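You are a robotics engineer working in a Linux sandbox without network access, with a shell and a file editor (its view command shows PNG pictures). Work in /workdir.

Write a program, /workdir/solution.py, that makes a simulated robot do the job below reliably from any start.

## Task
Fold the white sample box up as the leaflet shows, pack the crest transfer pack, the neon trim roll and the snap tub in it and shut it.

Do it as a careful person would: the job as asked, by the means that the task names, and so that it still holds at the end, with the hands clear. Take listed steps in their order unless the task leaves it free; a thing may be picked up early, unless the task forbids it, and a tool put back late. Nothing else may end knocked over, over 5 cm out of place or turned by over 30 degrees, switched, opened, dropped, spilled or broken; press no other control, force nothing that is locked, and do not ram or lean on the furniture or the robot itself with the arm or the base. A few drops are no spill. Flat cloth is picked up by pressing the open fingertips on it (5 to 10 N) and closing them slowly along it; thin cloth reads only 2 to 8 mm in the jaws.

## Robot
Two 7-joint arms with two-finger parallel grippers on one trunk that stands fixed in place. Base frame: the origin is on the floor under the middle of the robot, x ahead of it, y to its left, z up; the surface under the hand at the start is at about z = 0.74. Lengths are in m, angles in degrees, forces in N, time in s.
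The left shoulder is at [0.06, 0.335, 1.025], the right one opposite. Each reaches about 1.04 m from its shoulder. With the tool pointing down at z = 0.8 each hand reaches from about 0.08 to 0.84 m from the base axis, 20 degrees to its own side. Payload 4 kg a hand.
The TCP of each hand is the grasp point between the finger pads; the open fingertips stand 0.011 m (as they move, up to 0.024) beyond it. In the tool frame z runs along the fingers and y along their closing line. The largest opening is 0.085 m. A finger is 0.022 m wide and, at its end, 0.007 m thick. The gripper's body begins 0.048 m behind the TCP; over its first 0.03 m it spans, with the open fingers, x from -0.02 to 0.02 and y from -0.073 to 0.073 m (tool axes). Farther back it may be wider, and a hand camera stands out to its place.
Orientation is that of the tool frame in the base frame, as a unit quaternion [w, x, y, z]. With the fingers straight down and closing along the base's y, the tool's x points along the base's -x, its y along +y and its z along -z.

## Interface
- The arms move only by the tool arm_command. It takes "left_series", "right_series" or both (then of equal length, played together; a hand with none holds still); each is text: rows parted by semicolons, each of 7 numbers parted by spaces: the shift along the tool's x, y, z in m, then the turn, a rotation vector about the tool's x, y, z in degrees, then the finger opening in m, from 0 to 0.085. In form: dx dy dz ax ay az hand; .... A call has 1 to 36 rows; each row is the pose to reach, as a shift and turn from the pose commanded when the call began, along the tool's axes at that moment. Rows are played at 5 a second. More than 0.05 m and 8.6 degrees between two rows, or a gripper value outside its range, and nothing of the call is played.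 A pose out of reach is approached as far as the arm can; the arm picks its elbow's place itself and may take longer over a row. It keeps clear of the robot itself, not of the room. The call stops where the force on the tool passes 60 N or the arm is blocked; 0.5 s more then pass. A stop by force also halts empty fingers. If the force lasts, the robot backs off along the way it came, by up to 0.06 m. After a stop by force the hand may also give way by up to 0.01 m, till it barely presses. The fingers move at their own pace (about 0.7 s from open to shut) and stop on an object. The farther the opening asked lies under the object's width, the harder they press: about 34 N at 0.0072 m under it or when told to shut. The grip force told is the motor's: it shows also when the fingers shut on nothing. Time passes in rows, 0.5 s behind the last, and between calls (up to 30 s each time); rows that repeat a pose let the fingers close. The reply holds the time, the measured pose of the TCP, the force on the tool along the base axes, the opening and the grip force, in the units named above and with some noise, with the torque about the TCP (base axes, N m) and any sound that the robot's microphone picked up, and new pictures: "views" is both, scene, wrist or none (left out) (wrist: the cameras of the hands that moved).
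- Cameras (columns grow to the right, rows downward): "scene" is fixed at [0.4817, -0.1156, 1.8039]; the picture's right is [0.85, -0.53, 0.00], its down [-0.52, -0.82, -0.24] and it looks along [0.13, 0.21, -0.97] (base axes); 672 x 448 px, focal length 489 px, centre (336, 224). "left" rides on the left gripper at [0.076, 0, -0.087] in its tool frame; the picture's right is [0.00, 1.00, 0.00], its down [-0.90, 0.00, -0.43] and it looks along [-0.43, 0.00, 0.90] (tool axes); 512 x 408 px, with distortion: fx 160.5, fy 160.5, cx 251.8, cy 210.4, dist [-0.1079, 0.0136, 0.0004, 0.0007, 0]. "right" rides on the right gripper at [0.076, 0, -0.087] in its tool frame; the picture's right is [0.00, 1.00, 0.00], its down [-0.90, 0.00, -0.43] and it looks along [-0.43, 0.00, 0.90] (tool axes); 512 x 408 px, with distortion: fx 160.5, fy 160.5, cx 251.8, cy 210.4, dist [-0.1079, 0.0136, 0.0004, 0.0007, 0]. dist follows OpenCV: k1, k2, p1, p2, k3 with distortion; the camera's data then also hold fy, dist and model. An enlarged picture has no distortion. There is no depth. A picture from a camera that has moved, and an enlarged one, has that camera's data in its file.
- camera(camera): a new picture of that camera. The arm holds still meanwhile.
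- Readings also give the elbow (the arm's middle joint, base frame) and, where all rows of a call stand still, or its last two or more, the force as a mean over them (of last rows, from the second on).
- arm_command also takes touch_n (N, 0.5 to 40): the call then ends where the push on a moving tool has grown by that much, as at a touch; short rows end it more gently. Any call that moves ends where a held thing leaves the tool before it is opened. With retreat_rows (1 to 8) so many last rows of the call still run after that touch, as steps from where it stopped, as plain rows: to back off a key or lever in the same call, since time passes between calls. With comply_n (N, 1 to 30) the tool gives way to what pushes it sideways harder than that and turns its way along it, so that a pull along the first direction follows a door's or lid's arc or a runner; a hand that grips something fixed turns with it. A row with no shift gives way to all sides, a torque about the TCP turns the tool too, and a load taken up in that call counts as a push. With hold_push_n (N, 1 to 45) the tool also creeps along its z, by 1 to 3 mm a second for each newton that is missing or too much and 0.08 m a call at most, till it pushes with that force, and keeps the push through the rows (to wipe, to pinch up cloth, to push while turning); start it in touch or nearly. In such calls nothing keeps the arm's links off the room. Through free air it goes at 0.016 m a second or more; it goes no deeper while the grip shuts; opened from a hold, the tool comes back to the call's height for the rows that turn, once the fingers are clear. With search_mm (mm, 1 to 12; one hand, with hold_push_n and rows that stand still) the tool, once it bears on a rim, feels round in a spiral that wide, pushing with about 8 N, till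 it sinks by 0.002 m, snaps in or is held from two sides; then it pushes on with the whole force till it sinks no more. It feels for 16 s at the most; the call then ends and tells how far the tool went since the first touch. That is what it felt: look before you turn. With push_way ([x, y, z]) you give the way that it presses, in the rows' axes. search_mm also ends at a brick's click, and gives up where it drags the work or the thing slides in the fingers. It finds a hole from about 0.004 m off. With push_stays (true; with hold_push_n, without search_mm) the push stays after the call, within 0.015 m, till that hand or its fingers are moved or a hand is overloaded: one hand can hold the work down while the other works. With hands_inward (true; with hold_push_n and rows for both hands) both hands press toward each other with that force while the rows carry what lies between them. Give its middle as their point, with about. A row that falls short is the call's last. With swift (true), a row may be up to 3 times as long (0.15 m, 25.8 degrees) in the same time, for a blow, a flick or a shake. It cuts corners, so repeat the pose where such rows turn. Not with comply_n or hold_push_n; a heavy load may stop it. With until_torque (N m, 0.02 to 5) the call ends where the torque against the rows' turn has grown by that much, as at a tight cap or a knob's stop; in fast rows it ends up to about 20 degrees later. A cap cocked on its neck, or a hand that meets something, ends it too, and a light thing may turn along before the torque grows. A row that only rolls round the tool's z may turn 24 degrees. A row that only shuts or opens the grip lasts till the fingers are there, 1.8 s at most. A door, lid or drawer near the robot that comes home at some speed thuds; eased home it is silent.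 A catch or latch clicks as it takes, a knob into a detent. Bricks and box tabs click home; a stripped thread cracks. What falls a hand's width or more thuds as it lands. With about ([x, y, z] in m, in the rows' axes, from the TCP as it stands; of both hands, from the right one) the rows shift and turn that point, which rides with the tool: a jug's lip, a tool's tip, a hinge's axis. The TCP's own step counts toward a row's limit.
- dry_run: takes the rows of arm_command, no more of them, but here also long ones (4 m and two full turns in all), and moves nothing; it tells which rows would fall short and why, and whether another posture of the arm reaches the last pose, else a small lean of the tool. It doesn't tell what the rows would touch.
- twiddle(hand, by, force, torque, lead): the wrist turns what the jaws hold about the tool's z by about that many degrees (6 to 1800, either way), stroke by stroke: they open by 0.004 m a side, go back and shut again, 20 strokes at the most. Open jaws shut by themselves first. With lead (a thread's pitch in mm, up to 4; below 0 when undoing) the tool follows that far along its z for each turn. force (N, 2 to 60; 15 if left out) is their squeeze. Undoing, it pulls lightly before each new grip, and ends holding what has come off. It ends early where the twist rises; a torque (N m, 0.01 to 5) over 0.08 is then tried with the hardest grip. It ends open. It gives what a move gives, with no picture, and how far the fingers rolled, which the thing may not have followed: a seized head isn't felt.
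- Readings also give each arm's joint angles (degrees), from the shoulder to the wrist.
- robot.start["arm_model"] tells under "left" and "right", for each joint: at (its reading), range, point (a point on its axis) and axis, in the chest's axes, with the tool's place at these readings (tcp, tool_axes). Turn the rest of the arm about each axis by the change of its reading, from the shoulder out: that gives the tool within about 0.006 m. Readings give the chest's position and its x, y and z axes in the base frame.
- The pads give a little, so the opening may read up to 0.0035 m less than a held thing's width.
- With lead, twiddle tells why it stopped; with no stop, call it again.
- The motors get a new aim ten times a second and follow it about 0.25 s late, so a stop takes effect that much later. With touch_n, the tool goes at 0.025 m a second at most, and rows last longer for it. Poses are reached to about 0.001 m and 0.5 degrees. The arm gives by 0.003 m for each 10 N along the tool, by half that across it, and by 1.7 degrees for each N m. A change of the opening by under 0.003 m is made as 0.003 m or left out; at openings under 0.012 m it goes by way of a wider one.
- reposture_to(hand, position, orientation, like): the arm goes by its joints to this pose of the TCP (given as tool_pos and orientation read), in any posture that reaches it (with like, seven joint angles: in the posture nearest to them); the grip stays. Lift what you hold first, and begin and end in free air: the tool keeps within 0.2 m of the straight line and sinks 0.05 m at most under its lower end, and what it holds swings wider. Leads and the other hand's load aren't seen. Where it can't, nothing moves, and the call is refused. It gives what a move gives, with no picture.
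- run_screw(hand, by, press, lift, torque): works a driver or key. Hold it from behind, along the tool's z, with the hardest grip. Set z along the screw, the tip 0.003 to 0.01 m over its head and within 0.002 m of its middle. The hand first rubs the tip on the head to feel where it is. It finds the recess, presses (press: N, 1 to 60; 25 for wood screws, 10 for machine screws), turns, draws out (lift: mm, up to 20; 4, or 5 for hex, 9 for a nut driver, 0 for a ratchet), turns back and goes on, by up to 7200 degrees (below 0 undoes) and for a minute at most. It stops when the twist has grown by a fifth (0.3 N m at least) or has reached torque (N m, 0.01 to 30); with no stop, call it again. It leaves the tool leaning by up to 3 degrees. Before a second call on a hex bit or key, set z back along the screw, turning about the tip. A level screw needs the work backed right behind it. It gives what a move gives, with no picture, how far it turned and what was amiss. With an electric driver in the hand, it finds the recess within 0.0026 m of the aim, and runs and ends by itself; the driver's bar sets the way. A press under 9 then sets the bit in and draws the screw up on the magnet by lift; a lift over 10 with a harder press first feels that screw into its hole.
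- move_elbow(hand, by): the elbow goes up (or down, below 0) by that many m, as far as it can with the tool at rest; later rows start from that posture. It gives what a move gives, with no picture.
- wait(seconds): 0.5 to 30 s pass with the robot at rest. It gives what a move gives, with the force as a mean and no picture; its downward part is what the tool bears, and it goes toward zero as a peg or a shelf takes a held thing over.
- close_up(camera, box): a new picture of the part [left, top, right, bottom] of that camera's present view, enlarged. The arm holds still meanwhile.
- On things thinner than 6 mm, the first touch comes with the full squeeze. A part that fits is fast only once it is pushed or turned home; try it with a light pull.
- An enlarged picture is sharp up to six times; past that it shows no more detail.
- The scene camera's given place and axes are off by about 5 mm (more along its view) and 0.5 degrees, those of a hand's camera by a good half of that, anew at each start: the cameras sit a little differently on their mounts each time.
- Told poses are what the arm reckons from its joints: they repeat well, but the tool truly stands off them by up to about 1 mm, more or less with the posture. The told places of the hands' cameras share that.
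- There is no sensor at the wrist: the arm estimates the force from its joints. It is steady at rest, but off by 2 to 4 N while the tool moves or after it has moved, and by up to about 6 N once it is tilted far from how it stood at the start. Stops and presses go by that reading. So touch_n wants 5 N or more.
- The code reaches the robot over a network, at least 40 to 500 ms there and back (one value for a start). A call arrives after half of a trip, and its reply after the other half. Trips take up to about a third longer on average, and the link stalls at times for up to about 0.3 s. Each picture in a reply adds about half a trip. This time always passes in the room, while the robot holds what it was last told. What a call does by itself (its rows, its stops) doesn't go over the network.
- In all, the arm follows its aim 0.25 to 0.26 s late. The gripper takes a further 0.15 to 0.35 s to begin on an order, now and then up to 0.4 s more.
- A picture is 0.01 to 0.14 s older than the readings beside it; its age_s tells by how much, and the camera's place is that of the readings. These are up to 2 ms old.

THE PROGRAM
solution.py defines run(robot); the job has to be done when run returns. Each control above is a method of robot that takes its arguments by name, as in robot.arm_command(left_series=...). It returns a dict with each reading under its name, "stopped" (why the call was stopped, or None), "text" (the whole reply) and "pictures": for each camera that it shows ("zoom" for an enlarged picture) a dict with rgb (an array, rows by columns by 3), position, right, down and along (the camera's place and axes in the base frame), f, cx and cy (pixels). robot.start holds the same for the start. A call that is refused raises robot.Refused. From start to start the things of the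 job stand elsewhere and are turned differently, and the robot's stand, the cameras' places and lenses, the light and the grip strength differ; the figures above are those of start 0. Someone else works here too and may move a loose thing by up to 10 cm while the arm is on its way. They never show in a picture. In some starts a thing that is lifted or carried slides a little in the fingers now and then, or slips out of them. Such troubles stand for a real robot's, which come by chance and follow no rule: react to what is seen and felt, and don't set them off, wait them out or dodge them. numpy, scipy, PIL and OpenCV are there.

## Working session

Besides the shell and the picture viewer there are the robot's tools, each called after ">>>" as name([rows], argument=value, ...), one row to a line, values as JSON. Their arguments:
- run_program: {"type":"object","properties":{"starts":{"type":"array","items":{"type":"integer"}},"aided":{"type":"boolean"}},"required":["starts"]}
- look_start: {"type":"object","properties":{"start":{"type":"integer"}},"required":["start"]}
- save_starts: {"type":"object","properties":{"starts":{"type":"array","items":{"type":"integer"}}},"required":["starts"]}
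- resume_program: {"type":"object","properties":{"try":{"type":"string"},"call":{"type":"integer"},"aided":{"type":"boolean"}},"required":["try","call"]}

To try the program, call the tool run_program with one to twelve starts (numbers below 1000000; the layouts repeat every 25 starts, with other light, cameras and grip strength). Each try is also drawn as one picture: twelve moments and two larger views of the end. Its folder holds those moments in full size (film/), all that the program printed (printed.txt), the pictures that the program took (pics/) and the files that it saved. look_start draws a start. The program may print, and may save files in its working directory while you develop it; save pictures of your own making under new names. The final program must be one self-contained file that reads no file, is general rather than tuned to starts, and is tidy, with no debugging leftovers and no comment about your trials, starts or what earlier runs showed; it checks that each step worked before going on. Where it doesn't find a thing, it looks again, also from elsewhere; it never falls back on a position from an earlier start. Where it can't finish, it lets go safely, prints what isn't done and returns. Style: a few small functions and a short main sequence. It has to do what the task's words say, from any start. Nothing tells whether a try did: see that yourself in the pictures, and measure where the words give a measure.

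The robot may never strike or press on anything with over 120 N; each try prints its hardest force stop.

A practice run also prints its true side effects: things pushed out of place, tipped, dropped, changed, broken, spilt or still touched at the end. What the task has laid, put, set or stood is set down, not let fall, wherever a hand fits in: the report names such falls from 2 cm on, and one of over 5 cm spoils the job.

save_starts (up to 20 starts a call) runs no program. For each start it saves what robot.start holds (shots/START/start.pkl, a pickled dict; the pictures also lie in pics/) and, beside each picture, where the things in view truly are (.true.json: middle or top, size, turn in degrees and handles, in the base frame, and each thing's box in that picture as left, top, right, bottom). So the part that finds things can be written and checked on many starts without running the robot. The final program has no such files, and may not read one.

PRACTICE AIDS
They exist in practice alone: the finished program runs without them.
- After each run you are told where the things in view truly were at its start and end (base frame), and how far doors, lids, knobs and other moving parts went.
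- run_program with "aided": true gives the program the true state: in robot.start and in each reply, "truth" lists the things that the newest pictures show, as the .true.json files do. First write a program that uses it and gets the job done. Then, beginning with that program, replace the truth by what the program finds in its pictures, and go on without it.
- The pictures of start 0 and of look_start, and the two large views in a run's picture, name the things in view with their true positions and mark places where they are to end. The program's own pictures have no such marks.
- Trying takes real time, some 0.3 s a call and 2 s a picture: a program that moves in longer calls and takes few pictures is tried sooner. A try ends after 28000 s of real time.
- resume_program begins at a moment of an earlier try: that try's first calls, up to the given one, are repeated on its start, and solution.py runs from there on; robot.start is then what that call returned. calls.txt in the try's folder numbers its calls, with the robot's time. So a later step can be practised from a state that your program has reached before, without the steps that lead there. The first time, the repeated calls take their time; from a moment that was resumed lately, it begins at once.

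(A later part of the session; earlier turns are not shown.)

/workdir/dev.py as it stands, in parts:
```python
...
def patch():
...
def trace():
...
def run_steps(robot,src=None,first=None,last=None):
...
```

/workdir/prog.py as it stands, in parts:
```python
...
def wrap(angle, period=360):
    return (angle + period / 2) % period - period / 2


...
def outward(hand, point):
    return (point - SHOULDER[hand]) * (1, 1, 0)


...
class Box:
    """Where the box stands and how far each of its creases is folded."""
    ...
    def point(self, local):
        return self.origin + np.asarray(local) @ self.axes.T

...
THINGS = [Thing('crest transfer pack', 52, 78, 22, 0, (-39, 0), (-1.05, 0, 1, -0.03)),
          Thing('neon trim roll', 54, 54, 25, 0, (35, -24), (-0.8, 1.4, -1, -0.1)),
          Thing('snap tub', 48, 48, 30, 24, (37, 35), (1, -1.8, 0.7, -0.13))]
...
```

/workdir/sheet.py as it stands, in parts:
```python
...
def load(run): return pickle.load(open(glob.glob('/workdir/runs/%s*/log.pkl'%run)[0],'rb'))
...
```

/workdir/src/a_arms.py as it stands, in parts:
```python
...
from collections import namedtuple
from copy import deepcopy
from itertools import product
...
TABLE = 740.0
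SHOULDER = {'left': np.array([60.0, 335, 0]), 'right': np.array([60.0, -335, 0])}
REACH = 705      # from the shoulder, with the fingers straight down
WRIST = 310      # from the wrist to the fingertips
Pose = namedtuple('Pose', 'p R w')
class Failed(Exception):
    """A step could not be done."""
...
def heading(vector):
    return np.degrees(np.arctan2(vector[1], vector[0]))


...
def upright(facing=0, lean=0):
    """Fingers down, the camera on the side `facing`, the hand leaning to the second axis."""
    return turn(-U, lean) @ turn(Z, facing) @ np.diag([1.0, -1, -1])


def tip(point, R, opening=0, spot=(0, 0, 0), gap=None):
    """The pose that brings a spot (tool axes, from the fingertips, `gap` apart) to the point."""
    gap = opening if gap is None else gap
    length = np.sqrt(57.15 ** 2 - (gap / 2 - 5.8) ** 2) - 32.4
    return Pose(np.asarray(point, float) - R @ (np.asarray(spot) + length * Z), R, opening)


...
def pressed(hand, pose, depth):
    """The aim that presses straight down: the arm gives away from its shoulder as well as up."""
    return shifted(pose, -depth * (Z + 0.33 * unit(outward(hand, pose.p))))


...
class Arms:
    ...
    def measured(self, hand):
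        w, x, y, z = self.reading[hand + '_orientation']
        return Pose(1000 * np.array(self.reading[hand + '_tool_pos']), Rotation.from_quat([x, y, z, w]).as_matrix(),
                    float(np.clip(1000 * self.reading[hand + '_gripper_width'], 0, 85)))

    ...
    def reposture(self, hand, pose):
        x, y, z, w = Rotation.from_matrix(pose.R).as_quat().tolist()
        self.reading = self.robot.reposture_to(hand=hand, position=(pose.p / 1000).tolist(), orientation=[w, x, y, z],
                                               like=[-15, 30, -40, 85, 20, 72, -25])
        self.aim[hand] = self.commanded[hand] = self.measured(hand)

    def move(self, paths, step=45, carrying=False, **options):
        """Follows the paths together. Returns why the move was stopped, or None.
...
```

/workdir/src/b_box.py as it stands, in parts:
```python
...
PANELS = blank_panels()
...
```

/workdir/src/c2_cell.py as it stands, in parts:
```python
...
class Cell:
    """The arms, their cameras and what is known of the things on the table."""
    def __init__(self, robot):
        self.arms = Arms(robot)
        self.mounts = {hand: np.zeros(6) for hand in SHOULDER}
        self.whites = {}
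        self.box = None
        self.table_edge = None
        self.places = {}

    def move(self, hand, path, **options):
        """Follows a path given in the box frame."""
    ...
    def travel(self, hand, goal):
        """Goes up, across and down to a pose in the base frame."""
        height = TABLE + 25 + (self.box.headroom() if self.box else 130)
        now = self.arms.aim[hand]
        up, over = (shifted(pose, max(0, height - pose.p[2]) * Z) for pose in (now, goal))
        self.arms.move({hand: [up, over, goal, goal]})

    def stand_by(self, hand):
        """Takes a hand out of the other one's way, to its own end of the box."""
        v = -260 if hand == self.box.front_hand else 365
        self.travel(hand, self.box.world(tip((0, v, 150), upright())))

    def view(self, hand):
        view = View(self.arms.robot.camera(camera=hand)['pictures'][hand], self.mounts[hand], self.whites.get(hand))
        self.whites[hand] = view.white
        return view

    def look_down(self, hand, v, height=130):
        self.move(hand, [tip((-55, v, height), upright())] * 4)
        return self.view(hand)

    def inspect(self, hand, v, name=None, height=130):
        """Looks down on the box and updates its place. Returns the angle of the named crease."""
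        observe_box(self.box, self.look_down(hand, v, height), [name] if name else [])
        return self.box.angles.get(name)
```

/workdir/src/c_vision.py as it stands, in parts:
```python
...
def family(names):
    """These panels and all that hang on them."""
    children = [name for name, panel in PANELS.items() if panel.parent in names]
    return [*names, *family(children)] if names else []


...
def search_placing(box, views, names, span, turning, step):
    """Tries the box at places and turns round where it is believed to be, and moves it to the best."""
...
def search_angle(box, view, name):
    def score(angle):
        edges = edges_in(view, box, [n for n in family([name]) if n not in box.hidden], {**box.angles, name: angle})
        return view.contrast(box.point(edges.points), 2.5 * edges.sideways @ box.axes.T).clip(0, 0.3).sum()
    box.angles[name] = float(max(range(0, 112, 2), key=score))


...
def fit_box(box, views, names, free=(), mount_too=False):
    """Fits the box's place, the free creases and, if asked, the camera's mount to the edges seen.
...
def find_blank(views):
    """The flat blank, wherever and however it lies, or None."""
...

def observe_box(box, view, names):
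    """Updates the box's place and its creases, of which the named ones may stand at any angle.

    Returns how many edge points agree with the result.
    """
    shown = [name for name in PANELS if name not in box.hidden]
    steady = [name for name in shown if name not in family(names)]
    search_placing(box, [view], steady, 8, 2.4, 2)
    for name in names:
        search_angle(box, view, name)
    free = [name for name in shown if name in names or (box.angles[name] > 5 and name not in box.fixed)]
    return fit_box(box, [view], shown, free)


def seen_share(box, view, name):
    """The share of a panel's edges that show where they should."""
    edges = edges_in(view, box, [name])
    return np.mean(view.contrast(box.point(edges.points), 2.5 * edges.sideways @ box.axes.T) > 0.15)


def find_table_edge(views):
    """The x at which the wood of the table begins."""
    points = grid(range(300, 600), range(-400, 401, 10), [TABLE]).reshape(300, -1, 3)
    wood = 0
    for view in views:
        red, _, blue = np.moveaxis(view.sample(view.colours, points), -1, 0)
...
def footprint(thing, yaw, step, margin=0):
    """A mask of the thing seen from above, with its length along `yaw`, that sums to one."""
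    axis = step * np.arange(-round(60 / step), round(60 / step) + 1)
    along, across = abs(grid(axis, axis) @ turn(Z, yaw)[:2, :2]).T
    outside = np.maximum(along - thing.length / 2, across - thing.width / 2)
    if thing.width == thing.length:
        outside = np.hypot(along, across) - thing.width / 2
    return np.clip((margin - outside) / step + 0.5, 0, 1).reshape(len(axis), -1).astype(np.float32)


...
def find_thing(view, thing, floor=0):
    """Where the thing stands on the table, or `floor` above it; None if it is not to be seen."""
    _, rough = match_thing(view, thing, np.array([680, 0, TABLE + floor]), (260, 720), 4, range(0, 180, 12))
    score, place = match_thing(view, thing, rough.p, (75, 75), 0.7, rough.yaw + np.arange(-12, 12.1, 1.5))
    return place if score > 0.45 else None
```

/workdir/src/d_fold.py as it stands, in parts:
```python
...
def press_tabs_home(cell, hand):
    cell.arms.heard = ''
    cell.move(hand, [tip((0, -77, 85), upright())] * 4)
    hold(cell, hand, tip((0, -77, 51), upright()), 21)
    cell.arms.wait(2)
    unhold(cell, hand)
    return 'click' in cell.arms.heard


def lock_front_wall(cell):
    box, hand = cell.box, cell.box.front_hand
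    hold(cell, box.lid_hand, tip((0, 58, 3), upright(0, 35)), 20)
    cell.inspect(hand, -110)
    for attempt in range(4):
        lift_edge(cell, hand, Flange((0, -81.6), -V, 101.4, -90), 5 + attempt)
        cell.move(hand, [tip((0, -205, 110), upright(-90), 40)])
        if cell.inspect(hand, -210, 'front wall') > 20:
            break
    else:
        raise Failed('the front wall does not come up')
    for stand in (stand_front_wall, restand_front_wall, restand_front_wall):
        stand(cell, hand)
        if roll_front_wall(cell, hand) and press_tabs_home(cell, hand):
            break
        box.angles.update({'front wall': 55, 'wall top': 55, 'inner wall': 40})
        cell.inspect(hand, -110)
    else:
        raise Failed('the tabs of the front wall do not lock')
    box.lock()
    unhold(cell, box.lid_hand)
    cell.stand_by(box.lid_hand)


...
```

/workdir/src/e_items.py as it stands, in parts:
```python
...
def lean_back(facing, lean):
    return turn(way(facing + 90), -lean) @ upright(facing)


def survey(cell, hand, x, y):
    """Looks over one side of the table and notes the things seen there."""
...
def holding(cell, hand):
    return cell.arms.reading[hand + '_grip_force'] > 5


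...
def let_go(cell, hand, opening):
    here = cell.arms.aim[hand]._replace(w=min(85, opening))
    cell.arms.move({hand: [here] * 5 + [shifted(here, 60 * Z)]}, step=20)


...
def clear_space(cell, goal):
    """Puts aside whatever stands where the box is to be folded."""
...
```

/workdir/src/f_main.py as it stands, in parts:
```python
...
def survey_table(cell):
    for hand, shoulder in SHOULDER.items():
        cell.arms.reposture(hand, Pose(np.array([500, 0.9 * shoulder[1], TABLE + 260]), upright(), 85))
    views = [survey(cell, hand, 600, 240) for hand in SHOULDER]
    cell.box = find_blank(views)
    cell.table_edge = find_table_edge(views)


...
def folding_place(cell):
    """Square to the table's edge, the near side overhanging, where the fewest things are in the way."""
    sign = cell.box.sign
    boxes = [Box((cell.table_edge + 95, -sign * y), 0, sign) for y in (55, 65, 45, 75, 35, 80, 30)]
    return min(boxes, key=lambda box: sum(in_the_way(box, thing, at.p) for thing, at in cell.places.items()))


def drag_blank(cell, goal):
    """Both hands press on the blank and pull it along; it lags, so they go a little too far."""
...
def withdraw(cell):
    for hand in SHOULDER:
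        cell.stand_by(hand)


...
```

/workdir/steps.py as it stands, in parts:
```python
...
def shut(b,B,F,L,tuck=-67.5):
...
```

```bash
cd /workdir && cat src/e_items.py src/f_main.py dev.py build.sh
```

```text
# ---------------------------------------------------------------- the three things

Grasp = namedtuple('Grasp', 'hand R width lean')
GRIP_HEIGHT = 7


def nearer_hand(point):
    return 'left' if point[1] > 0 else 'right'


def lean_back(facing, lean):
    return turn(way(facing + 90), -lean) @ upright(facing)


def survey(cell, hand, x, y):
    """Looks over one side of the table and notes the things seen there."""
    cell.travel(hand, tip((x, np.sign(SHOULDER[hand][1]) * y, TABLE + 240), lean_back(0, 25)))
    view = cell.view(hand)
    for thing in THINGS:
        place = find_thing(view, thing)
        if place:
            cell.places[thing] = place
    return view


def search(cell, thing):
    """Looks for a thing from several places, first on the side where it was."""
    last = cell.places.pop(thing, None)
    first = nearer_hand(last.p) if last else 'left'
    for hand in sorted(SHOULDER, key=lambda h: h != first):
        for x, y in ((600, 300), (680, 420), (540, 130), (700, 150)):
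            survey(cell, hand, x, y)
            if thing in cell.places:
                return cell.stand_by(hand)
        cell.stand_by(hand)
    raise Failed(f'the {thing.name} is not to be seen')


def plan_grasp(thing, place):
    """Across the narrow side and upright if the arm reaches; else leaning back about the closing line."""
    hand = nearer_hand(place.p)
    out = outward(hand, place.p)
    ways = [(place.yaw, thing.width), (place.yaw + 90, thing.length)]
    if thing.width == thing.length:
        ways = [(heading(out), thing.width)]
    for (facing, width), lean in product(ways, range(0, 36, 5)):
        facing = heading(out) + wrap(facing - heading(out), 180)
        if np.linalg.norm(out - WRIST * np.sin(np.radians(lean)) * way(facing)) < REACH:
            return Grasp(hand, lean_back(facing, lean), width, lean)
    raise Failed(f'the {thing.name} is out of reach')


def jaws(grasp, point, height, spare):
    """The fingers round a thing that stands at the point, lifted by `height`, `spare` wider than it."""
    low = GRIP_HEIGHT + 11 * np.sin(np.radians(grasp.lean))
    return tip(point + (low + height) * Z, grasp.R, min(85, grasp.width + spare), gap=grasp.width)


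def close_in(cell, thing):
    """Brings a hand over a thing and looks again, until the thing is where the hand expects it."""
    for _ in range(6):
        if thing not in cell.places:
            search(cell, thing)
        place = cell.places[thing]
        grasp = plan_grasp(thing, place)
        hover = jaws(grasp, place.p, thing.height + 25, 28)
        if np.linalg.norm(hover.p - cell.arms.aim[grasp.hand].p) < 60:
            cell.arms.move({grasp.hand: [hover] * 3})
        else:
            cell.travel(grasp.hand, hover)
        seen = find_thing(cell.view(grasp.hand), thing)
        if seen is None:
            search(cell, thing)
            continue
        cell.places[thing] = seen
        if np.linalg.norm(seen.p - place.p) < 3 and abs(wrap(seen.yaw - place.yaw, 180)) < 3:
            return grasp
    raise Failed(f'the {thing.name} does not keep still')


def holding(cell, hand):
    return cell.arms.reading[hand + '_grip_force'] > 5


def pick(cell, thing):
    """Takes hold of a thing. Returns the grasp, or None with the hand open above the place."""
    grasp = close_in(cell, thing)
    hand, point = grasp.hand, cell.places[thing].p
    cell.arms.move({hand: [jaws(grasp, point, thing.height + 8, 28)]})
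    if not cell.arms.move({hand: [jaws(grasp, point, 0, 28)]}, touch_n=8):
        cell.arms.move({hand: [jaws(grasp, point, 0, -4)] * 6})
        if holding(cell, hand):
            return grasp
    let_go(cell, hand, 85)
    return None


def let_go(cell, hand, opening):
    here = cell.arms.aim[hand]._replace(w=min(85, opening))
    cell.arms.move({hand: [here] * 5 + [shifted(here, 60 * Z)]}, step=20)


def deliver(cell, thing, grasp, route, R, height):
    """Carries the held thing along the route at that height and sets it down at its end."""
    hand, start, end = grasp.hand, cell.places[thing].p, route[-1]
    turned = grasp._replace(R=R)
    path = [jaws(grasp, start, height, -4)]
    path += [jaws(turned, point, height + TABLE - point[2], -4) for point in route]
    path += [jaws(turned, end, 14, -4)]
    lost = cell.arms.move({hand: path}, step=30, carrying=True) or not holding(cell, hand)
    if not lost:
        cell.arms.move({hand: [jaws(turned, end, -1, -4)]}, step=3, carrying=True, touch_n=6)
    let_go(cell, hand, grasp.width + 7)
    cell.places[thing] = Place(cell.arms.aim[hand].p * (1, 1, 0) + TABLE * Z, heading(cell.arms.aim[hand].R[:, 0]))
    return not lost


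def in_the_way(box, thing, point):
    """Whether a thing stands where the blank will lie or the hands will work."""
    u, v, _ = box.local(point)
    radius = thing.width / 2 if thing.width == thing.length else np.hypot(thing.width, thing.length) / 2
    return any(abs(u) < half + radius and low - radius < v < high + radius
               for half, low, high in ((185, -150, 290), (95, -235, 375)))


def parking_place(cell, thing, boxes):
    """The nearest free place within easy reach."""
    here = cell.places[thing].p
    others = [place.p for other, place in cell.places.items() if other != thing]
    spots = [np.array([x, y, TABLE]) for x in np.arange(cell.table_edge + 80, 740, 15) for y in range(-470, 471, 15)]
    spots = [p for p in spots if np.linalg.norm(outward(nearer_hand(here), p)) < REACH - 25
             and not any(in_the_way(box, thing, p) for box in boxes)
             and all(np.linalg.norm(p - other) > 105 for other in others)]
    if not spots:
        raise Failed(f'there is no room to put the {thing.name} aside')
    return min(spots, key=lambda p: np.linalg.norm(p - here))


def park(cell, thing, grasp, boxes):
    deliver(cell, thing, grasp, [parking_place(cell, thing, boxes)], grasp.R, 36)


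def clear_space(cell, goal):
    """Puts aside whatever stands where the box is to be folded."""
    for thing in THINGS:
        for _ in range(4):
            if thing not in cell.places:
                search(cell, thing)
            if not in_the_way(goal, thing, cell.places[thing].p):
                break
            grasp = pick(cell, thing)
            if grasp:
                park(cell, thing, grasp, [cell.box, goal])
                cell.stand_by(close_in(cell, thing).hand)
        else:
            raise Failed(f'the {thing.name} could not be put aside')


def is_packed(box, thing, place):
    u, v, _ = box.local(place.p)
    return np.hypot(u - thing.spot[0], v - thing.spot[1]) < 9


def pack(cell, thing):
    box = cell.box
    for _ in range(6):
        grasp = pick(cell, thing)
        if grasp and (grasp.lean or grasp.width != thing.width):
            park(cell, thing, grasp, [box])
        elif grasp:
            behind = box.local(cell.places[thing].p)[1] > 60
            route = [(155, 340, 0), (152, 95, 0), (115, 50, 0)] * bool(behind) + [(*thing.spot, 3)]
            R = box.world(tip(Z, upright(-90))).R
            arrived = deliver(cell, thing, grasp, box.point(route), R, 58)
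            seen = find_thing(cell.view(grasp.hand), thing, 3)
            cell.stand_by(grasp.hand)
            if arrived and seen and is_packed(box, thing, seen):
                cell.places[thing] = seen
                return
            search(cell, thing)
    raise Failed(f'the {thing.name} could not be packed')


# ---------------------------------------------------------------- the whole job

def survey_table(cell):
    for hand, shoulder in SHOULDER.items():
        cell.arms.reposture(hand, Pose(np.array([500, 0.9 * shoulder[1], TABLE + 260]), upright(), 85))
    views = [survey(cell, hand, 600, 240) for hand in SHOULDER]
    cell.box = find_blank(views)
    cell.table_edge = find_table_edge(views)


def calibrate(cell):
    """Looks at the blank with each hand turned three ways, to learn how its camera sits."""
    for hand in SHOULDER:
        cell.stand_by(hand)
    for hand, v in ((cell.box.front_hand, -40), (cell.box.lid_hand, 130)):
        point = cell.box.point((0, v, 150))
        point[0] = min(point[0], 620)
        views = []
        for facing in (-90, 0, 90):
            cell.arms.move({hand: [tip(point, upright(facing))] * 4})
            views.append(cell.view(hand))
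        search_placing(cell.box, views, PANELS, 8, 2.4, 2)
        fit_box(cell.box, views, PANELS, mount_too=True)
        cell.mounts[hand] = views[0].mount
        cell.stand_by(hand)


def folding_place(cell):
    """Square to the table's edge, the near side overhanging, where the fewest things are in the way."""
    sign = cell.box.sign
    boxes = [Box((cell.table_edge + 95, -sign * y), 0, sign) for y in (55, 65, 45, 75, 35, 80, 30)]
    return min(boxes, key=lambda box: sum(in_the_way(box, thing, at.p) for thing, at in cell.places.items()))


def drag_blank(cell, goal):
    """Both hands press on the blank and pull it along; it lags, so they go a little too far."""
    box = cell.box

    def fingers(share, height):
        at = Box(box.origin + share * (goal.origin - box.origin), box.yaw * (1 - share), box.sign)
        poses = {}
        for hand, spot in ((box.front_hand, (15, -105, 0)), (box.lid_hand, (15, 225, 0))):
            R = lean_back(heading(outward(hand, box.point(spot))), 20)
            poses[hand] = pressed(hand, tip(at.point(spot) + max(height, 3) * Z, R, spot=(-11, 0, 0)), max(0, 3 - height))
        return poses

    def follow(stages, **options):
        cell.arms.move({hand: [fingers(*stage)[hand] for stage in stages] for hand in SHOULDER}, **options)
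    follow([(0, 110), (0, 12)])
    follow([(0, -6)], step=6)
    follow([(share, -6) for share in np.linspace(0, 1.2, 7)[1:]], step=15)
    follow([(1.2, 10), (1.2, 110)])


def place_blank(cell):
    goal = folding_place(cell)
    clear_space(cell, goal)
    for _ in range(6):
        cell.inspect(cell.box.front_hand, -60)
        du, dv, _ = cell.box.origin - goal.origin
        if abs(du) < 6 and abs(dv) < 10 and abs(cell.box.yaw) < 2.5:
            return cell.stand_by(cell.box.front_hand)
        drag_blank(cell, goal)
        cell.box.origin, cell.box.yaw = goal.origin, goal.yaw
    raise Failed('the blank could not be brought within reach')


def pack_all(cell):
    for hand in SHOULDER:
        cell.stand_by(hand)
    for thing in THINGS:
        pack(cell, thing)


def lid_is_shut(cell):
    """Seen from the front, the lid lies level between the walls and none of the things shows."""
    box = deepcopy(cell.box)
    box.angles.update({'back wall': 88, 'lid': 93})
    box.fixed = box.fixed + ['back wall']
    box.hidden = [name for name in PANELS if name not in ('wall top', 'far side', 'near side', 'lid')]
    view = cell.look_down(box.front_hand, -190)
    observe_box(box, view, ['lid'])
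    cell.box.origin, cell.box.yaw = box.origin, box.yaw
    return box.angles['lid'] > 86 and seen_share(box, view, 'lid') > 0.75


def shut_lid(cell):
    box = cell.box
    start = cell.inspect(box.front_hand, -10, 'back wall', 170) - 2
    box.angles.update({'back wall': 70, 'lid': 40})
    for _ in range(3):
        hold_tray(cell)
        stand_lid(cell, box.lid_hand, start)
        tuck_flap(cell)
        cell.stand_by(box.lid_hand)
        cell.arms.wait(5)
        if lid_is_shut(cell):
            return
    raise Failed('the lid does not stay shut')


def withdraw(cell):
    for hand in SHOULDER:
        cell.stand_by(hand)


STEPS = [survey_table, calibrate, place_blank, fold_sides, fold_ears, lock_front_wall, fold_lid_edges, raise_lid,
         pack_all, shut_lid, withdraw]
"""Aided harness: truth instead of vision, with logging."""
import sys,pickle,glob,traceback,numpy as np
import prog as P
from prog import *
np.set_printoptions(precision=1,suppress=True,linewidth=170)
LOG=[]; S={}
def tdict(r): return {t['name'].replace('white sample box','').strip() or 'box':t for t in r.get('truth',[])}
def tangles(T,sign):
    m={'left':'near','right':'far'} if sign>0 else {'left':'far','right':'near'}
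    A={}
    for k,t in T.items():
        if 'now' in t:
            w=k.replace('lid wing','wing').replace('lid flap','flap').split(); w[0]=m.get(w[0],w[0]); A[' '.join(w)]=t['now']
    return A
def short(A): return ' '.join('%s=%.0f'%(k if k in('lid','flap') else ''.join(x[0] for x in k.split()) + ('g' if 'wing' in k else ''),A[k]) for k in P.PANELS if k in A and abs(A[k])>.5)
def tbox(T):
    t=T['box']; c=1000*np.array(t['centre']); yaw=t['yaw']; sign=1 if abs(wrap(yaw))<90 else -1
    return c,wrap(yaw,180),sign
def patch():
    ob,ft,fb=P.observe_box,P.find_thing,P.find_blank
    def view(c,hand):
        r=c.arms.robot.camera(camera=hand); T=tdict(r)
        if 'truth' in r: T={**tdict(c.arms.robot.camera(camera='scene')),**T}
        v=View(r['pictures'][hand],c.mounts[hand],c.whites.get(hand)); c.whites[hand]=v.white; v.T=T
        v.entry=dict(stage=S['stage'],hand=hand,time=c.arms.reading['time'],pic=r['pictures'][hand],T=T,names=None,mount=c.mounts[hand],white=v.white,prior=deepcopy(c.box))
        LOG.append(v.entry)
        for th in THINGS:
            if th.name in T:
                p=1000*np.array(T[th.name]['centre']); q=S.get(th.name)
                if q is not None and np.linalg.norm(p-q)>4: print('   TRUE MOVE',th.name,q,'->',p,'tilt',T[th.name]['tilt'])
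                S[th.name]=p
        return v
    def observe(box,v,names,*a,**k):
        v.entry.update(names=list(names),prior=deepcopy(box)); n=ob(box,v,names,*a,**k); v.entry['result']=deepcopy(box)
        o='   seen t=%.0f %s n=%s %.1f,%.1f,%.1f'%(v.entry['time'],v.entry['hand'][0],n,*box.origin[:2],box.yaw)
        if 'box' in v.T:
            c,yaw,sign=tbox(v.T); A=tangles(v.T,sign)
            o+=' err %.1f,%.1f,%.1f '%(*(box.origin-c)[:2],box.yaw-yaw)+' '.join('%s%s %.0f/%.0f'%('*'*(k in names),''.join(w[0] for w in k.split())+'g'*('wing' in k),box.angles[k],A[k]) for k in PANELS if k in A and (k in names or abs(box.angles[k]-A[k])>5 and 'ear' not in k))
        else: o+=' '+' '.join('%s=%.0f'%(k,box.angles[k]) for k in names)
        print(o); return n
    def thing(v,th,*a,**k):
        p=ft(v,th,*a,**k); t=v.T.get(th.name)
        if p is not None: print('   %s t=%.0f'%(th.name.split()[-1],v.entry['time']),p.p[:2],'%.0f'%p.yaw,*(('err',p.p[:2]-1000*np.array(t['centre'][:2]),'%.0f'%wrap(p.yaw-t['yaw']-90,180)*(th.width!=th.length)) if t else ()))
        return p
    Cell.view=view; P.observe_box=observe; P.find_thing=thing
def trace():
    play=Arms.play
    def logged(s,rows,options):
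        want={h:r[-1] for h,r in rows.items()}
        st=play(s,rows,options)
        o=[]
        for h in SHOULDER:
            m=s.measured(h); e=m.p-s.aim[h].p; F=np.array(s.reading[h+'_contact_force'])
            if np.linalg.norm(e)>3 or np.linalg.norm(F)>7 or S.get('verbose'): o.append('%s e%s F%s w%.1f'%(h[0],e,F,m.w))
        heard=[l for l in s.reading['text'].split('\n') if l.startswith('heard')]
        fr=[f.name for f in traceback.extract_stack() if f.filename.endswith('prog.py') and f.name not in('move','play','travel')][-1:]
        open('trace.txt','a').write('t=%.1f %s %s %s %s\n'%(s.reading['time'],fr,' | '.join(o),st or '',heard or ''))
        if st or heard: print('   t=%.1f'%s.reading['time'],fr,(st or '')[:70],heard or '')
        return st
    Arms.play=logged
def save(cell,name):
    r=cell.arms.robot; cell.arms.robot=None; rd=cell.arms.reading; cell.arms.reading={k:v for k,v in rd.items() if k!='pictures'}
    pickle.dump(cell,open('state_%s.pkl'%name,'wb')); cell.arms.robot=r; cell.arms.reading=rd
def run_steps(robot,src=None,first=None,last=None):
    names=[f.__name__ for f in P.STEPS]
    if src:
        cell=pickle.load(open(glob.glob('/workdir/runs/%s*/state_%s.pkl'%(src,first))[0],'rb')); cell.arms.robot=robot; cell.arms.reading=robot.start
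    else: cell=Cell(robot)
    S['cell']=cell
    try:
        for f in P.STEPS[names.index(first) if first else 0:names.index(last)+1 if last else None]:
            S['stage']=f.__name__; print('==',f.__name__,'t=%.1f'%cell.arms.reading['time']); save(cell,f.__name__)
            f(cell)
        print('DONE t=%.0f'%cell.arms.reading['time'])
    except Exception: traceback.print_exc(limit=-3,file=sys.stdout)
    finally: pickle.dump(LOG,open('log.pkl','wb'))
    return cell
def peek(tag=''):
    c=S['cell']; T=tdict(c.arms.robot.camera(camera='scene'))
    for h in S.get('peek',()): T.update(tdict(c.arms.robot.camera(camera=h)))
    o=['%s e%s F%s w%.1f'%(h[0],c.arms.measured(h).p-c.arms.aim[h].p,np.array(c.arms.reading[h+'_contact_force']),c.arms.measured(h).w) for h in S.get('show',SHOULDER)]
    print('     ',tag,short(tangles(T,c.box.sign)),tbox(T)[:2] if 'box' in T else '',*o)
def stepwise(*callers):
    """play the paths of these functions pose by pose and print the truth"""
    move=Cell.move
    def slow(s,hand,path,**o):
        if traceback.extract_stack()[-2].name not in callers: return move(s,hand,path,**o)
        i=0
        while i<len(path):
            j=i+1
            while j<len(path) and path[j] is path[i]: j+=1
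            move(s,hand,path[i:j],**o); S['show']=[hand]; peek(path[i].p[1:]); i=j
    Cell.move=slow
def after(*callers):
    """print the truth after each move of these functions"""
    move=Cell.move
    def told(s,hand,path,**o):
        move(s,hand,path,**o)
        if traceback.extract_stack()[-2].name in callers: S['show']=[hand]; peek(path[-1].p[1:])
    Cell.move=told
#!/bin/bash
cd /workdir; cat src/a_arms.py src/b_box.py src/c_vision.py src/c2_cell.py src/d_fold.py src/e_items.py src/f_main.py > prog.py; python3 -c "import prog"
```

>>> resume_program(try="runs/041_start13", call=49, aided=true)

```text
start 13: the program ran to its end; ended at 115 s after 18 calls; force stops 0; side effects: none; picture: runs/042_start13/film.png
truly, at the start (base frame, m): white sample box middle [0.614, -0.073, 0.741], turned 20.0 degrees; crest transfer pack middle [0.612, 0.337, 0.751], turned 166.0 degrees; white sample box inside top [0.614, -0.071, 0.743], turned 20.0 degrees; neon trim roll middle [0.753, -0.322, 0.752], turned 47.0 degrees; snap tub middle [0.895, -0.268, 0.755], turned -104.0 degrees; white sample box left front ear middle [0.548, -0.212, 0.741], turned to -0.0 degrees (shut 90.0, open 0.0); white sample box inner wall middle [0.67, -0.223, 0.741], turned to 0.0 degrees (shut 90.0, open 0.0); white sample box wall top middle [0.66, -0.198, 0.741], turned to -0.0 degrees (shut 90.0, open 0.0); white sample box front wall middle [0.651, -0.172, 0.741], turned to -0.0 degrees (shut 90.0, open 0.0); white sample box lid middle [0.543, 0.121, 0.741], turned to -0.0 degrees (shut 90.0, open 0.0); white sample box lid flap middle [0.51, 0.211, 0.741], turned to 0.0 degrees (shut 90.0, open 0.0); white sample box left lid wing middle [0.448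, 0.089, 0.741], turned to 0.0 degrees (shut 90.0, open 0.0); white sample box left side middle [0.511, -0.111, 0.741], turned to 0.0 degrees (shut 90.0, open 0.0); white sample box right lid wing middle [0.636, 0.158, 0.741], turned to 0.0 degrees (shut 90.0, open 0.0); white sample box back wall middle [0.578, 0.026, 0.741], turned to -0.0 degrees (shut 90.0, open 0.0); white sample box left back ear middle [0.474, -0.012, 0.741], turned to 0.0 degrees (shut 90.0, open 0.0)
truly, at the end (base frame, m): white sample box middle [0.555, -0.056, 0.742], turned 0.0 degrees; crest transfer pack middle [0.619, 0.369, 0.751], turned 166.0 degrees; white sample box inside top [0.555, -0.055, 0.743], turned 0.0 degrees; neon trim roll middle [0.753, -0.322, 0.752], turned 47.0 degrees; snap tub middle [0.895, -0.268, 0.755], turned -104.0 degrees; white sample box right front ear middle [0.666, -0.164, 0.742], turned to 0.0 degrees (shut 90.0, open 0.0); white sample box right lid wing middle [0.655, 0.153, 0.742], turned to 0.1 degrees (shut 90.0, open 0.0); white sample box lid flap middle [0.554, 0.246, 0.742], turned to 0.1 degrees (shut 90.0, open 0.0); white sample box front wall middle [0.555, -0.162, 0.742], turned to 0.0 degrees (shut 90.0, open 0.0); white sample box right side middle [0.666, -0.056, 0.742], turned to 0.0 degrees (shut 90.0, open 0.0); white sample box wall top middle [0.556, -0.19, 0.742], turned to 0.0 degrees (shut 90.0, open 0.0); white sample box lid middle [0.555, 0.15, 0.741], turned to 0.0 degrees (shut 90.0, open 0.0); white sample box inner wall middle [0.556, -0.217, 0.742], turned to -0.0 degrees (shut 90.0, open 0.0); white sample box right back ear middle [0.665, 0.049, 0.742], turned to 0.0 degrees (shut 90.0, open 0.0); white sample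 box back wall middle [0.555, 0.049, 0.742], turned to -0.0 degrees (shut 90.0, open 0.0); white sample box left lid wing middle [0.454, 0.153, 0.742], turned to 0.0 degrees (shut 90.0, open 0.0)
truly, parts that move: white sample box left front ear turns from 90 (shut) to 0 (open) degrees: -0 at the start, -0 to -0 on the way, 0 at the end; white sample box inner wall turns from 90 (shut) to 0 (open) degrees: 0 at the start, 0 to 0 on the way, -0 at the end; white sample box wall top turns from 90 (shut) to 0 (open) degrees: -0 at the start, -0 to -0 on the way, 0 at the end; white sample box front wall turns from 90 (shut) to 0 (open) degrees: -0 at the start, -0 to -0 on the way, 0 at the end; white sample box lid turns from 90 (shut) to 0 (open) degrees: -0 at the start, -0 to -0 on the way, 0 at the end; white sample box lid flap turns from 90 (shut) to 0 (open) degrees: 0 at the start, 0 to 0.1 on the way, 0.1 at the end; white sample box left lid wing turns from 90 (shut) to 0 (open) degrees: 0 at the start, 0 to 0 on the way, 0 at the end; white sample box left side turns from 90 (shut) to 0 (open) degrees: 0 at the start, 0 to 0 on the way, 0 at the end
      down  (array([614., -73., 742.]), 20.0) l e[-0.1 -1.6  5.8] F[-0.7  2.9 12.1] w0.0 r e[1.9 0.3 8.8] F[-3.   0.1 11.9] w0.0
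      half  (array([588., -66., 742.]), 11.0) l e[-1.1 -2.7  5.7] F[-4.5  0.1 11.1] w0.0 r e[5.1 1.  9.2] F[ 4.3  2.1 10. ] w0.0
      end  (array([563., -60., 742.]), 2.0) l e[-1.  -1.9  5.8] F[-2.9  2.9 10. ] w0.0 r e[5.1 0.4 9.2] F[5.4 1.5 9.7] w0.0
now [562. -60. 742.] 2.0
      down  (array([562., -60., 742.]), 2.0) l e[-0.1 -2.2  5.8] F[-0.8  0.7  9.2] w0.0 r e[1.3 0.5 8.9] F[-3.1  0.4 15.1] w0.0
      half  (array([560., -59., 742.]), 1.0) l e[-0.4 -3.6  5.8] F[-0.6  0.   9.3] w0.0 r e[ 5.4 -0.7  9.1] F[ 5.2 -1.9 10.9] w0.0
      end  (array([556., -57., 742.]), 0.0) l e[-0.1 -4.2  5.7] F[-0.8 -0.7  8.7] w0.0 r e[ 5.7 -1.2  9. ] F[ 3.6  0.1 11. ] w0.0
now [555. -56. 742.] 0.0
```

```bash
cd /workdir && ls shots | head -30 && cat vt_start.py && python3 - <<'E'
import json,glob,numpy as np
from prog import *
for s in range(20):
    f=glob.glob(f'shots/{s}/pics/*scene*.true.json')[0]
    T=json.load(open(f)); T=T if isinstance(T,list) else T.get('things',T)
    D={t['name']:t for t in T}
    b=D['white sample box']; yaw=b['yaw']; sign=1 if abs(wrap(yaw))<90 else -1
    box=Box(1000*np.array(b['centre']),wrap(yaw,180),sign)
    o=[]
    for hand,spot in ((box.front_hand,(78,-80,0)),(box.lid_hand,(74,275,0))):
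        p=box.point(spot); o.append('%s (%.0f,%.0f) r=%.0f'%(hand,p[0],p[1],np.linalg.norm(outward(hand,p))))
    it=[ '%s(%.0f,%.0f)'%(th.name.split()[-1],*(1000*np.array(D[th.name]['centre'][:2]))) for th in THINGS if th.name in D]
    print(s,box.origin[:2].round(),round(box.yaw),sign,*o,*it)
E
```

```text
0
1
10
11
12
13
14
15
16
17
18
19
2
3
4
5
6
7
8
9
# find_blank / find_thing / table edge on the start pictures
import pickle,json,time,sys,numpy as np
from prog import *
np.set_printoptions(precision=1,suppress=True,linewidth=170)
import prog
SC=[]; mt=prog.match_thing
def m2(*a): r=mt(*a); SC.append(r[0]); return r
prog.match_thing=m2
for s in eval(sys.argv[1]):
    st=pickle.load(open('shots/%d/start.pkl'%s,'rb')); T={t['name']:t for c in ('scene','left','right') for t in json.load(open('shots/%d/pics/000_%s.true.json'%(s,c)))['things']}
    vs=[View(st['pictures'][h],np.zeros(6)) for h in('left','right')]
    t=time.time(); b=find_blank(vs) if len(sys.argv)>2 else None; tb=T['white sample box']
    o='%2d %.1fs '%(s,time.time()-t)+(str(b.origin[:2]-1000*np.array(tb['centre'][:2]))+' %.1f'%wrap(b.yaw+(b.sign<0)*180-tb['yaw']) if b else 'None')+' e%.0f'%find_table_edge(vs)
    for th in THINGS:
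        o+=' |'
        for v in vs:
            p=find_thing(v,th); tt=T[th.name]
            o+=' %.2f:'%SC[-1]+('-' if p is None else '%.0f,%.0f'%tuple(p.p[:2]-1000*np.array(tt['centre'][:2]))+(',%.0f°'%wrap(p.yaw-tt['yaw']-90,180) if th.width!=th.length else ''))
    print(o,flush=True)
0 [612. -28.] -17 1 right (663,-127) r=638 left (763,213) r=714 pack(583,423) roll(572,-278) tub(714,-339)
1 [644. -83.] -9 1 right (709,-174) r=668 left (760,177) r=718 pack(708,399) roll(573,-354) tub(631,-435)
2 [ 657. -123.] 9 1 right (747,-190) r=702 left (687,160) r=651 pack(693,358) roll(570,-357) tub(668,-386)
3 [624. -32.] -10 1 right (687,-124) r=661 left (745,226) r=693 pack(802,441) roll(698,-383) tub(505,-323)
4 [623. -27.] -3 1 right (697,-111) r=675 left (711,244) r=658 pack(646,374) roll(701,-276) tub(622,-385)
5 [605. -87.] -14 1 right (661,-183) r=620 left (743,162) r=705 pack(805,371) roll(701,-373) tub(568,-292)
6 [635. -86.] -1 1 right (712,-167) r=673 left (714,188) r=670 pack(581,333) roll(771,-380) tub(538,-507)
7 [663. -25.] 3 1 right (745,-101) r=724 left (723,253) r=668 pack(701,414) roll(551,-286) tub(726,-388)
8 [666.  34.] 8 1 right (754,-34) r=757 left (701,317) r=641 pack(814,363) roll(779,-227) tub(548,-215)
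9 [649.  11.] 20 1 right (750,-37) r=751 left (624,295) r=566 pack(638,383) roll(581,-228) tub(710,-210)
10 [619.  33.] 32 1 right (728,6) r=750 left (536,305) r=477 pack(704,320) roll(689,-322) tub(715,-228)
11 [ 589. -119.] 2 1 right (670,-196) r=625 left (653,158) r=619 pack(791,294) roll(747,-404) tub(637,-332)
12 [636. -99.] 27 1 right (742,-135) r=711 left (577,180) r=540 pack(848,213) roll(772,-321) tub(617,-335)
13 [614. -73.] 20 1 right (715,-121) r=689 left (589,211) r=544 pack(612,337) roll(753,-322) tub(895,-268)
14 [606. -34.] -27 1 right (639,-141) r=611 left (797,177) r=753 pack(766,347) roll(674,-323) tub(779,-311)
15 [ 634. -111.] 31 1 right (742,-139) r=710 left (556,163) r=525 pack(607,280) roll(532,-331) tub(818,-237)
16 [677.  63.] 20 1 right (778,15) r=798 left (652,347) r=593 pack(581,467) roll(728,-232) tub(625,-235)
17 [664. -24.] -2 1 right (739,-107) r=717 left (748,248) r=693 pack(772,417) roll(628,-294) tub(737,-297)
18 [585. -57.] -16 1 right (638,-155) r=605 left (732,187) r=688 pack(613,393) roll(778,-242) tub(736,-333)
19 [659.   9.] -28 -1 left (765,43) r=763 right (595,-269) r=539 pack(546,398) roll(514,-371) tub(637,-307)
```

```bash
cd /workdir && python3 - <<'E'
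import re
def sub(path, old, new):
    s=open(path).read(); assert s.count(old)==1,(path,old,s.count(old)); open(path,'w').write(s.replace(old,new))
p='src/c_vision.py'
s=open(p).read()
a=s.index('def observe_box'); b=s.index('def seen_share')
s=s[:a]+'''def observe_box(box, view, names):
    """Updates the box's place and its creases, of which the named ones may stand at any angle.

    The box is looked for where it was and, in case it has been moved, all round. Returns how many
    edge points agree with the result.
    """
    shown = [name for name in PANELS if name not in box.hidden]
    steady = [name for name in shown if name not in family(names)]
    free = [name for name in shown if name in names or (box.angles[name] > 5 and name not in box.fixed)]

    def match(guess):
        search_placing(guess, [view], steady, 8, 2.4, 2)
        for name in names:
            search_angle(guess, view, name)
        return fit_box(guess, [view], shown, free)
    moved = deepcopy(box)
    search_placing(moved, [view], steady, 114, 24, 6)
    here, elsewhere = match(box), match(moved)
    if elsewhere < 1.3 * here + 10:
        return here
    box.origin, box.yaw, box.angles = moved.origin, moved.yaw, moved.angles
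    return elsewhere


'''+s[b:]
s=s.replace('''with its length along `yaw`, that sums to one."""''','''with its length along `yaw`."""''')
open(p,'w').write(s)

p='src/c2_cell.py'
sub(p,'''        observe_box(self.box, self.look_down(hand, v, height), [name] if name else [])
        return self.box.angles.get(name)
''','''        for higher in (0, 40, 80):
            if observe_box(self.box, self.look_down(hand, v, height + higher), [name] if name else []) > 25:
                return self.box.angles.get(name)
        raise Failed('the box is not to be seen')
''')
sub(p,'''        self.places = {}
''','''        self.places = {}
        self.packed = []
''')
p='src/e_items.py'
sub(p,'''        place = find_thing(view, thing)
        if place:
''','''        place = thing not in cell.packed and find_thing(view, thing)
        if place:
''')
sub(p,'''                cell.places[thing] = seen
                return
            search''','''                cell.places[thing] = seen
                return cell.packed.append(thing)
            search''')
p='src/d_fold.py'
sub(p,'''    cell.arms.heard = ''
    cell.move(hand, [tip((0, -77, 85)''','''    cell.move(hand, [tip((0, -77, 85)''')
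sub(p,'''        stand(cell, hand)
        if roll''','''        stand(cell, hand)
        cell.arms.heard = ''
        if roll''')
p='src/f_main.py'
s=open(p).read()
a=s.index('def survey_table'); b=s.index('def folding_place')
s=s[:a]+'''def survey_table(cell):
    for hand, shoulder in SHOULDER.items():
        cell.arms.reposture(hand, Pose(np.array([500, 0.9 * shoulder[1], TABLE + 260]), upright(), 85))
    for x, y in ((600, 240), (540, 150), (680, 150)):
        views = [survey(cell, hand, x, y) for hand in SHOULDER]
        cell.box, cell.table_edge = find_blank(views), find_table_edge(views)
        if cell.box:
            return withdraw(cell)
    raise Failed('the flat box is not to be seen')


def calibrate(cell, hand, v):
    """Looks at the blank with the hand turned three ways, to learn how its camera sits."""
    for _ in range(3):
        point = cell.box.point((0, v, 150))
        point[0] = min(point[0], 620)
        views, origins = [], []
        for facing in (-90, 0, 90):
            cell.arms.move({hand: [tip(point, upright(facing))] * 4})
            views.append(cell.view(hand))
            observe_box(cell.box, views[-1], [])
            origins.append(cell.box.origin)
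        if np.ptp(origins, axis=0).max() < 15 and fit_box(cell.box, views, PANELS, mount_too=True) > 150:
            cell.mounts[hand] = views[0].mount
            return cell.stand_by(hand)
    raise Failed(f'the {hand} camera does not show the flat box clearly')


def calibrate_cameras(cell):
    calibrate(cell, cell.box.front_hand, -40)
    calibrate(cell, cell.box.lid_hand, 130)


'''+s[b:]
a=s.index('def drag_blank'); b=s.index('def pack_all')
s=s[:a]+'''def drag_blank(cell, goal):
    """The hands press on two corners of the blank and pull it along; it lags, so they go a little too far."""
    box = cell.box

    def finger(hand, share, height):
        spot, depth = ((78, -80, 3), 10) if hand == box.front_hand else ((74, 275, 3), 6)
        out = outward(hand, box.point(spot))
        lean = np.degrees(np.arcsin(np.clip((np.linalg.norm(out) - REACH) / WRIST, 0.35, 0.6)))
        at = Box(box.origin + share * (goal.origin - box.origin), box.yaw * (1 - share), box.sign)
        pose = tip(at.point(spot) + height * Z, lean_back(heading(out), lean), spot=(-11, 0, 0))
        return pose if height else pressed(hand, pose, depth)

    def follow(stages, step=45):
        cell.arms.move({hand: [finger(hand, *stage) for stage in stages] for hand in SHOULDER}, step)
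    for hand in SHOULDER:
        cell.travel(hand, finger(hand, 0, 107))
    follow([(0, 9)])
    follow([(0, 0)] * 2, step=6)
    follow([(share, 0) for share in np.linspace(0, 1.25, 7)[1:]], step=15)
    follow([(1.25, 7), (1.25, 107)])
    box.origin, box.yaw = goal.origin, goal.yaw


def place_blank(cell):
    goal = folding_place(cell)
    clear_space(cell, goal)
    for _ in range(8):
        cell.inspect(cell.box.front_hand, -60)
        du, dv, _ = cell.box.origin - goal.origin
        if abs(du) < 6 and abs(dv) < 10 and abs(cell.box.yaw) < 2.5:
            return cell.stand_by(cell.box.front_hand)
        drag_blank(cell, goal)
    raise Failed('the blank could not be brought within reach')


'''+s[b:]
a=s.index('STEPS = [')
s=s[:a]+'''def give_up(cell):
    """Opens the fingers and lifts the hands clear."""
    for hand in SHOULDER:
        here = cell.arms.measured(hand)
        cell.arms.aim[hand] = here._replace(w=cell.arms.aim[hand].w)
        let_go(cell, hand, here.w + 12 * holding(cell, hand))
    if cell.box:
        withdraw(cell)


STEPS = {survey_table: 'find the box',
         calibrate_cameras: 'measure the cameras',
         place_blank: 'bring the blank within reach',
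         fold_sides: 'fold the sides up',
         fold_ears: 'turn the ears in',
         lock_front_wall: 'roll the front wall over and lock it',
         fold_lid_edges: 'fold the wings and the flap',
         raise_lid: 'raise the lid',
         pack_all: 'pack the three things',
         shut_lid: 'shut the lid',
         withdraw: 'take the hands away'}


def run(robot):
    cell = Cell(robot)
    for index, step in enumerate(STEPS):
        try:
            step(cell)
        except (Failed, robot.Refused) as trouble:
            print(f"Stopped: {trouble}. Not done: {'; '.join(list(STEPS.values())[index:])}.")
            with suppress(Failed, robot.Refused):
                give_up(cell)
            return
    print('The box is folded, packed and shut.')
'''
s=s.replace('''    for hand in SHOULDER:
        cell.stand_by(hand)
    for thing in THINGS:''','''    withdraw(cell)
    for thing in THINGS:''')
open(p,'w').write(s)
sub('src/a_arms.py','from copy import deepcopy','from contextlib import suppress\nfrom copy import deepcopy')
sub('dev.py','for f in P.STEPS[names','for f in list(P.STEPS)[names')
E
./build.sh && cat > solution.py <<'E'
import sys; sys.path.insert(0,'/workdir')
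from dev import *
def run(robot):
    patch(); trace(); run_steps(robot)
E
cp solution.py sol_dev.py; nproc
```

```text
2
```

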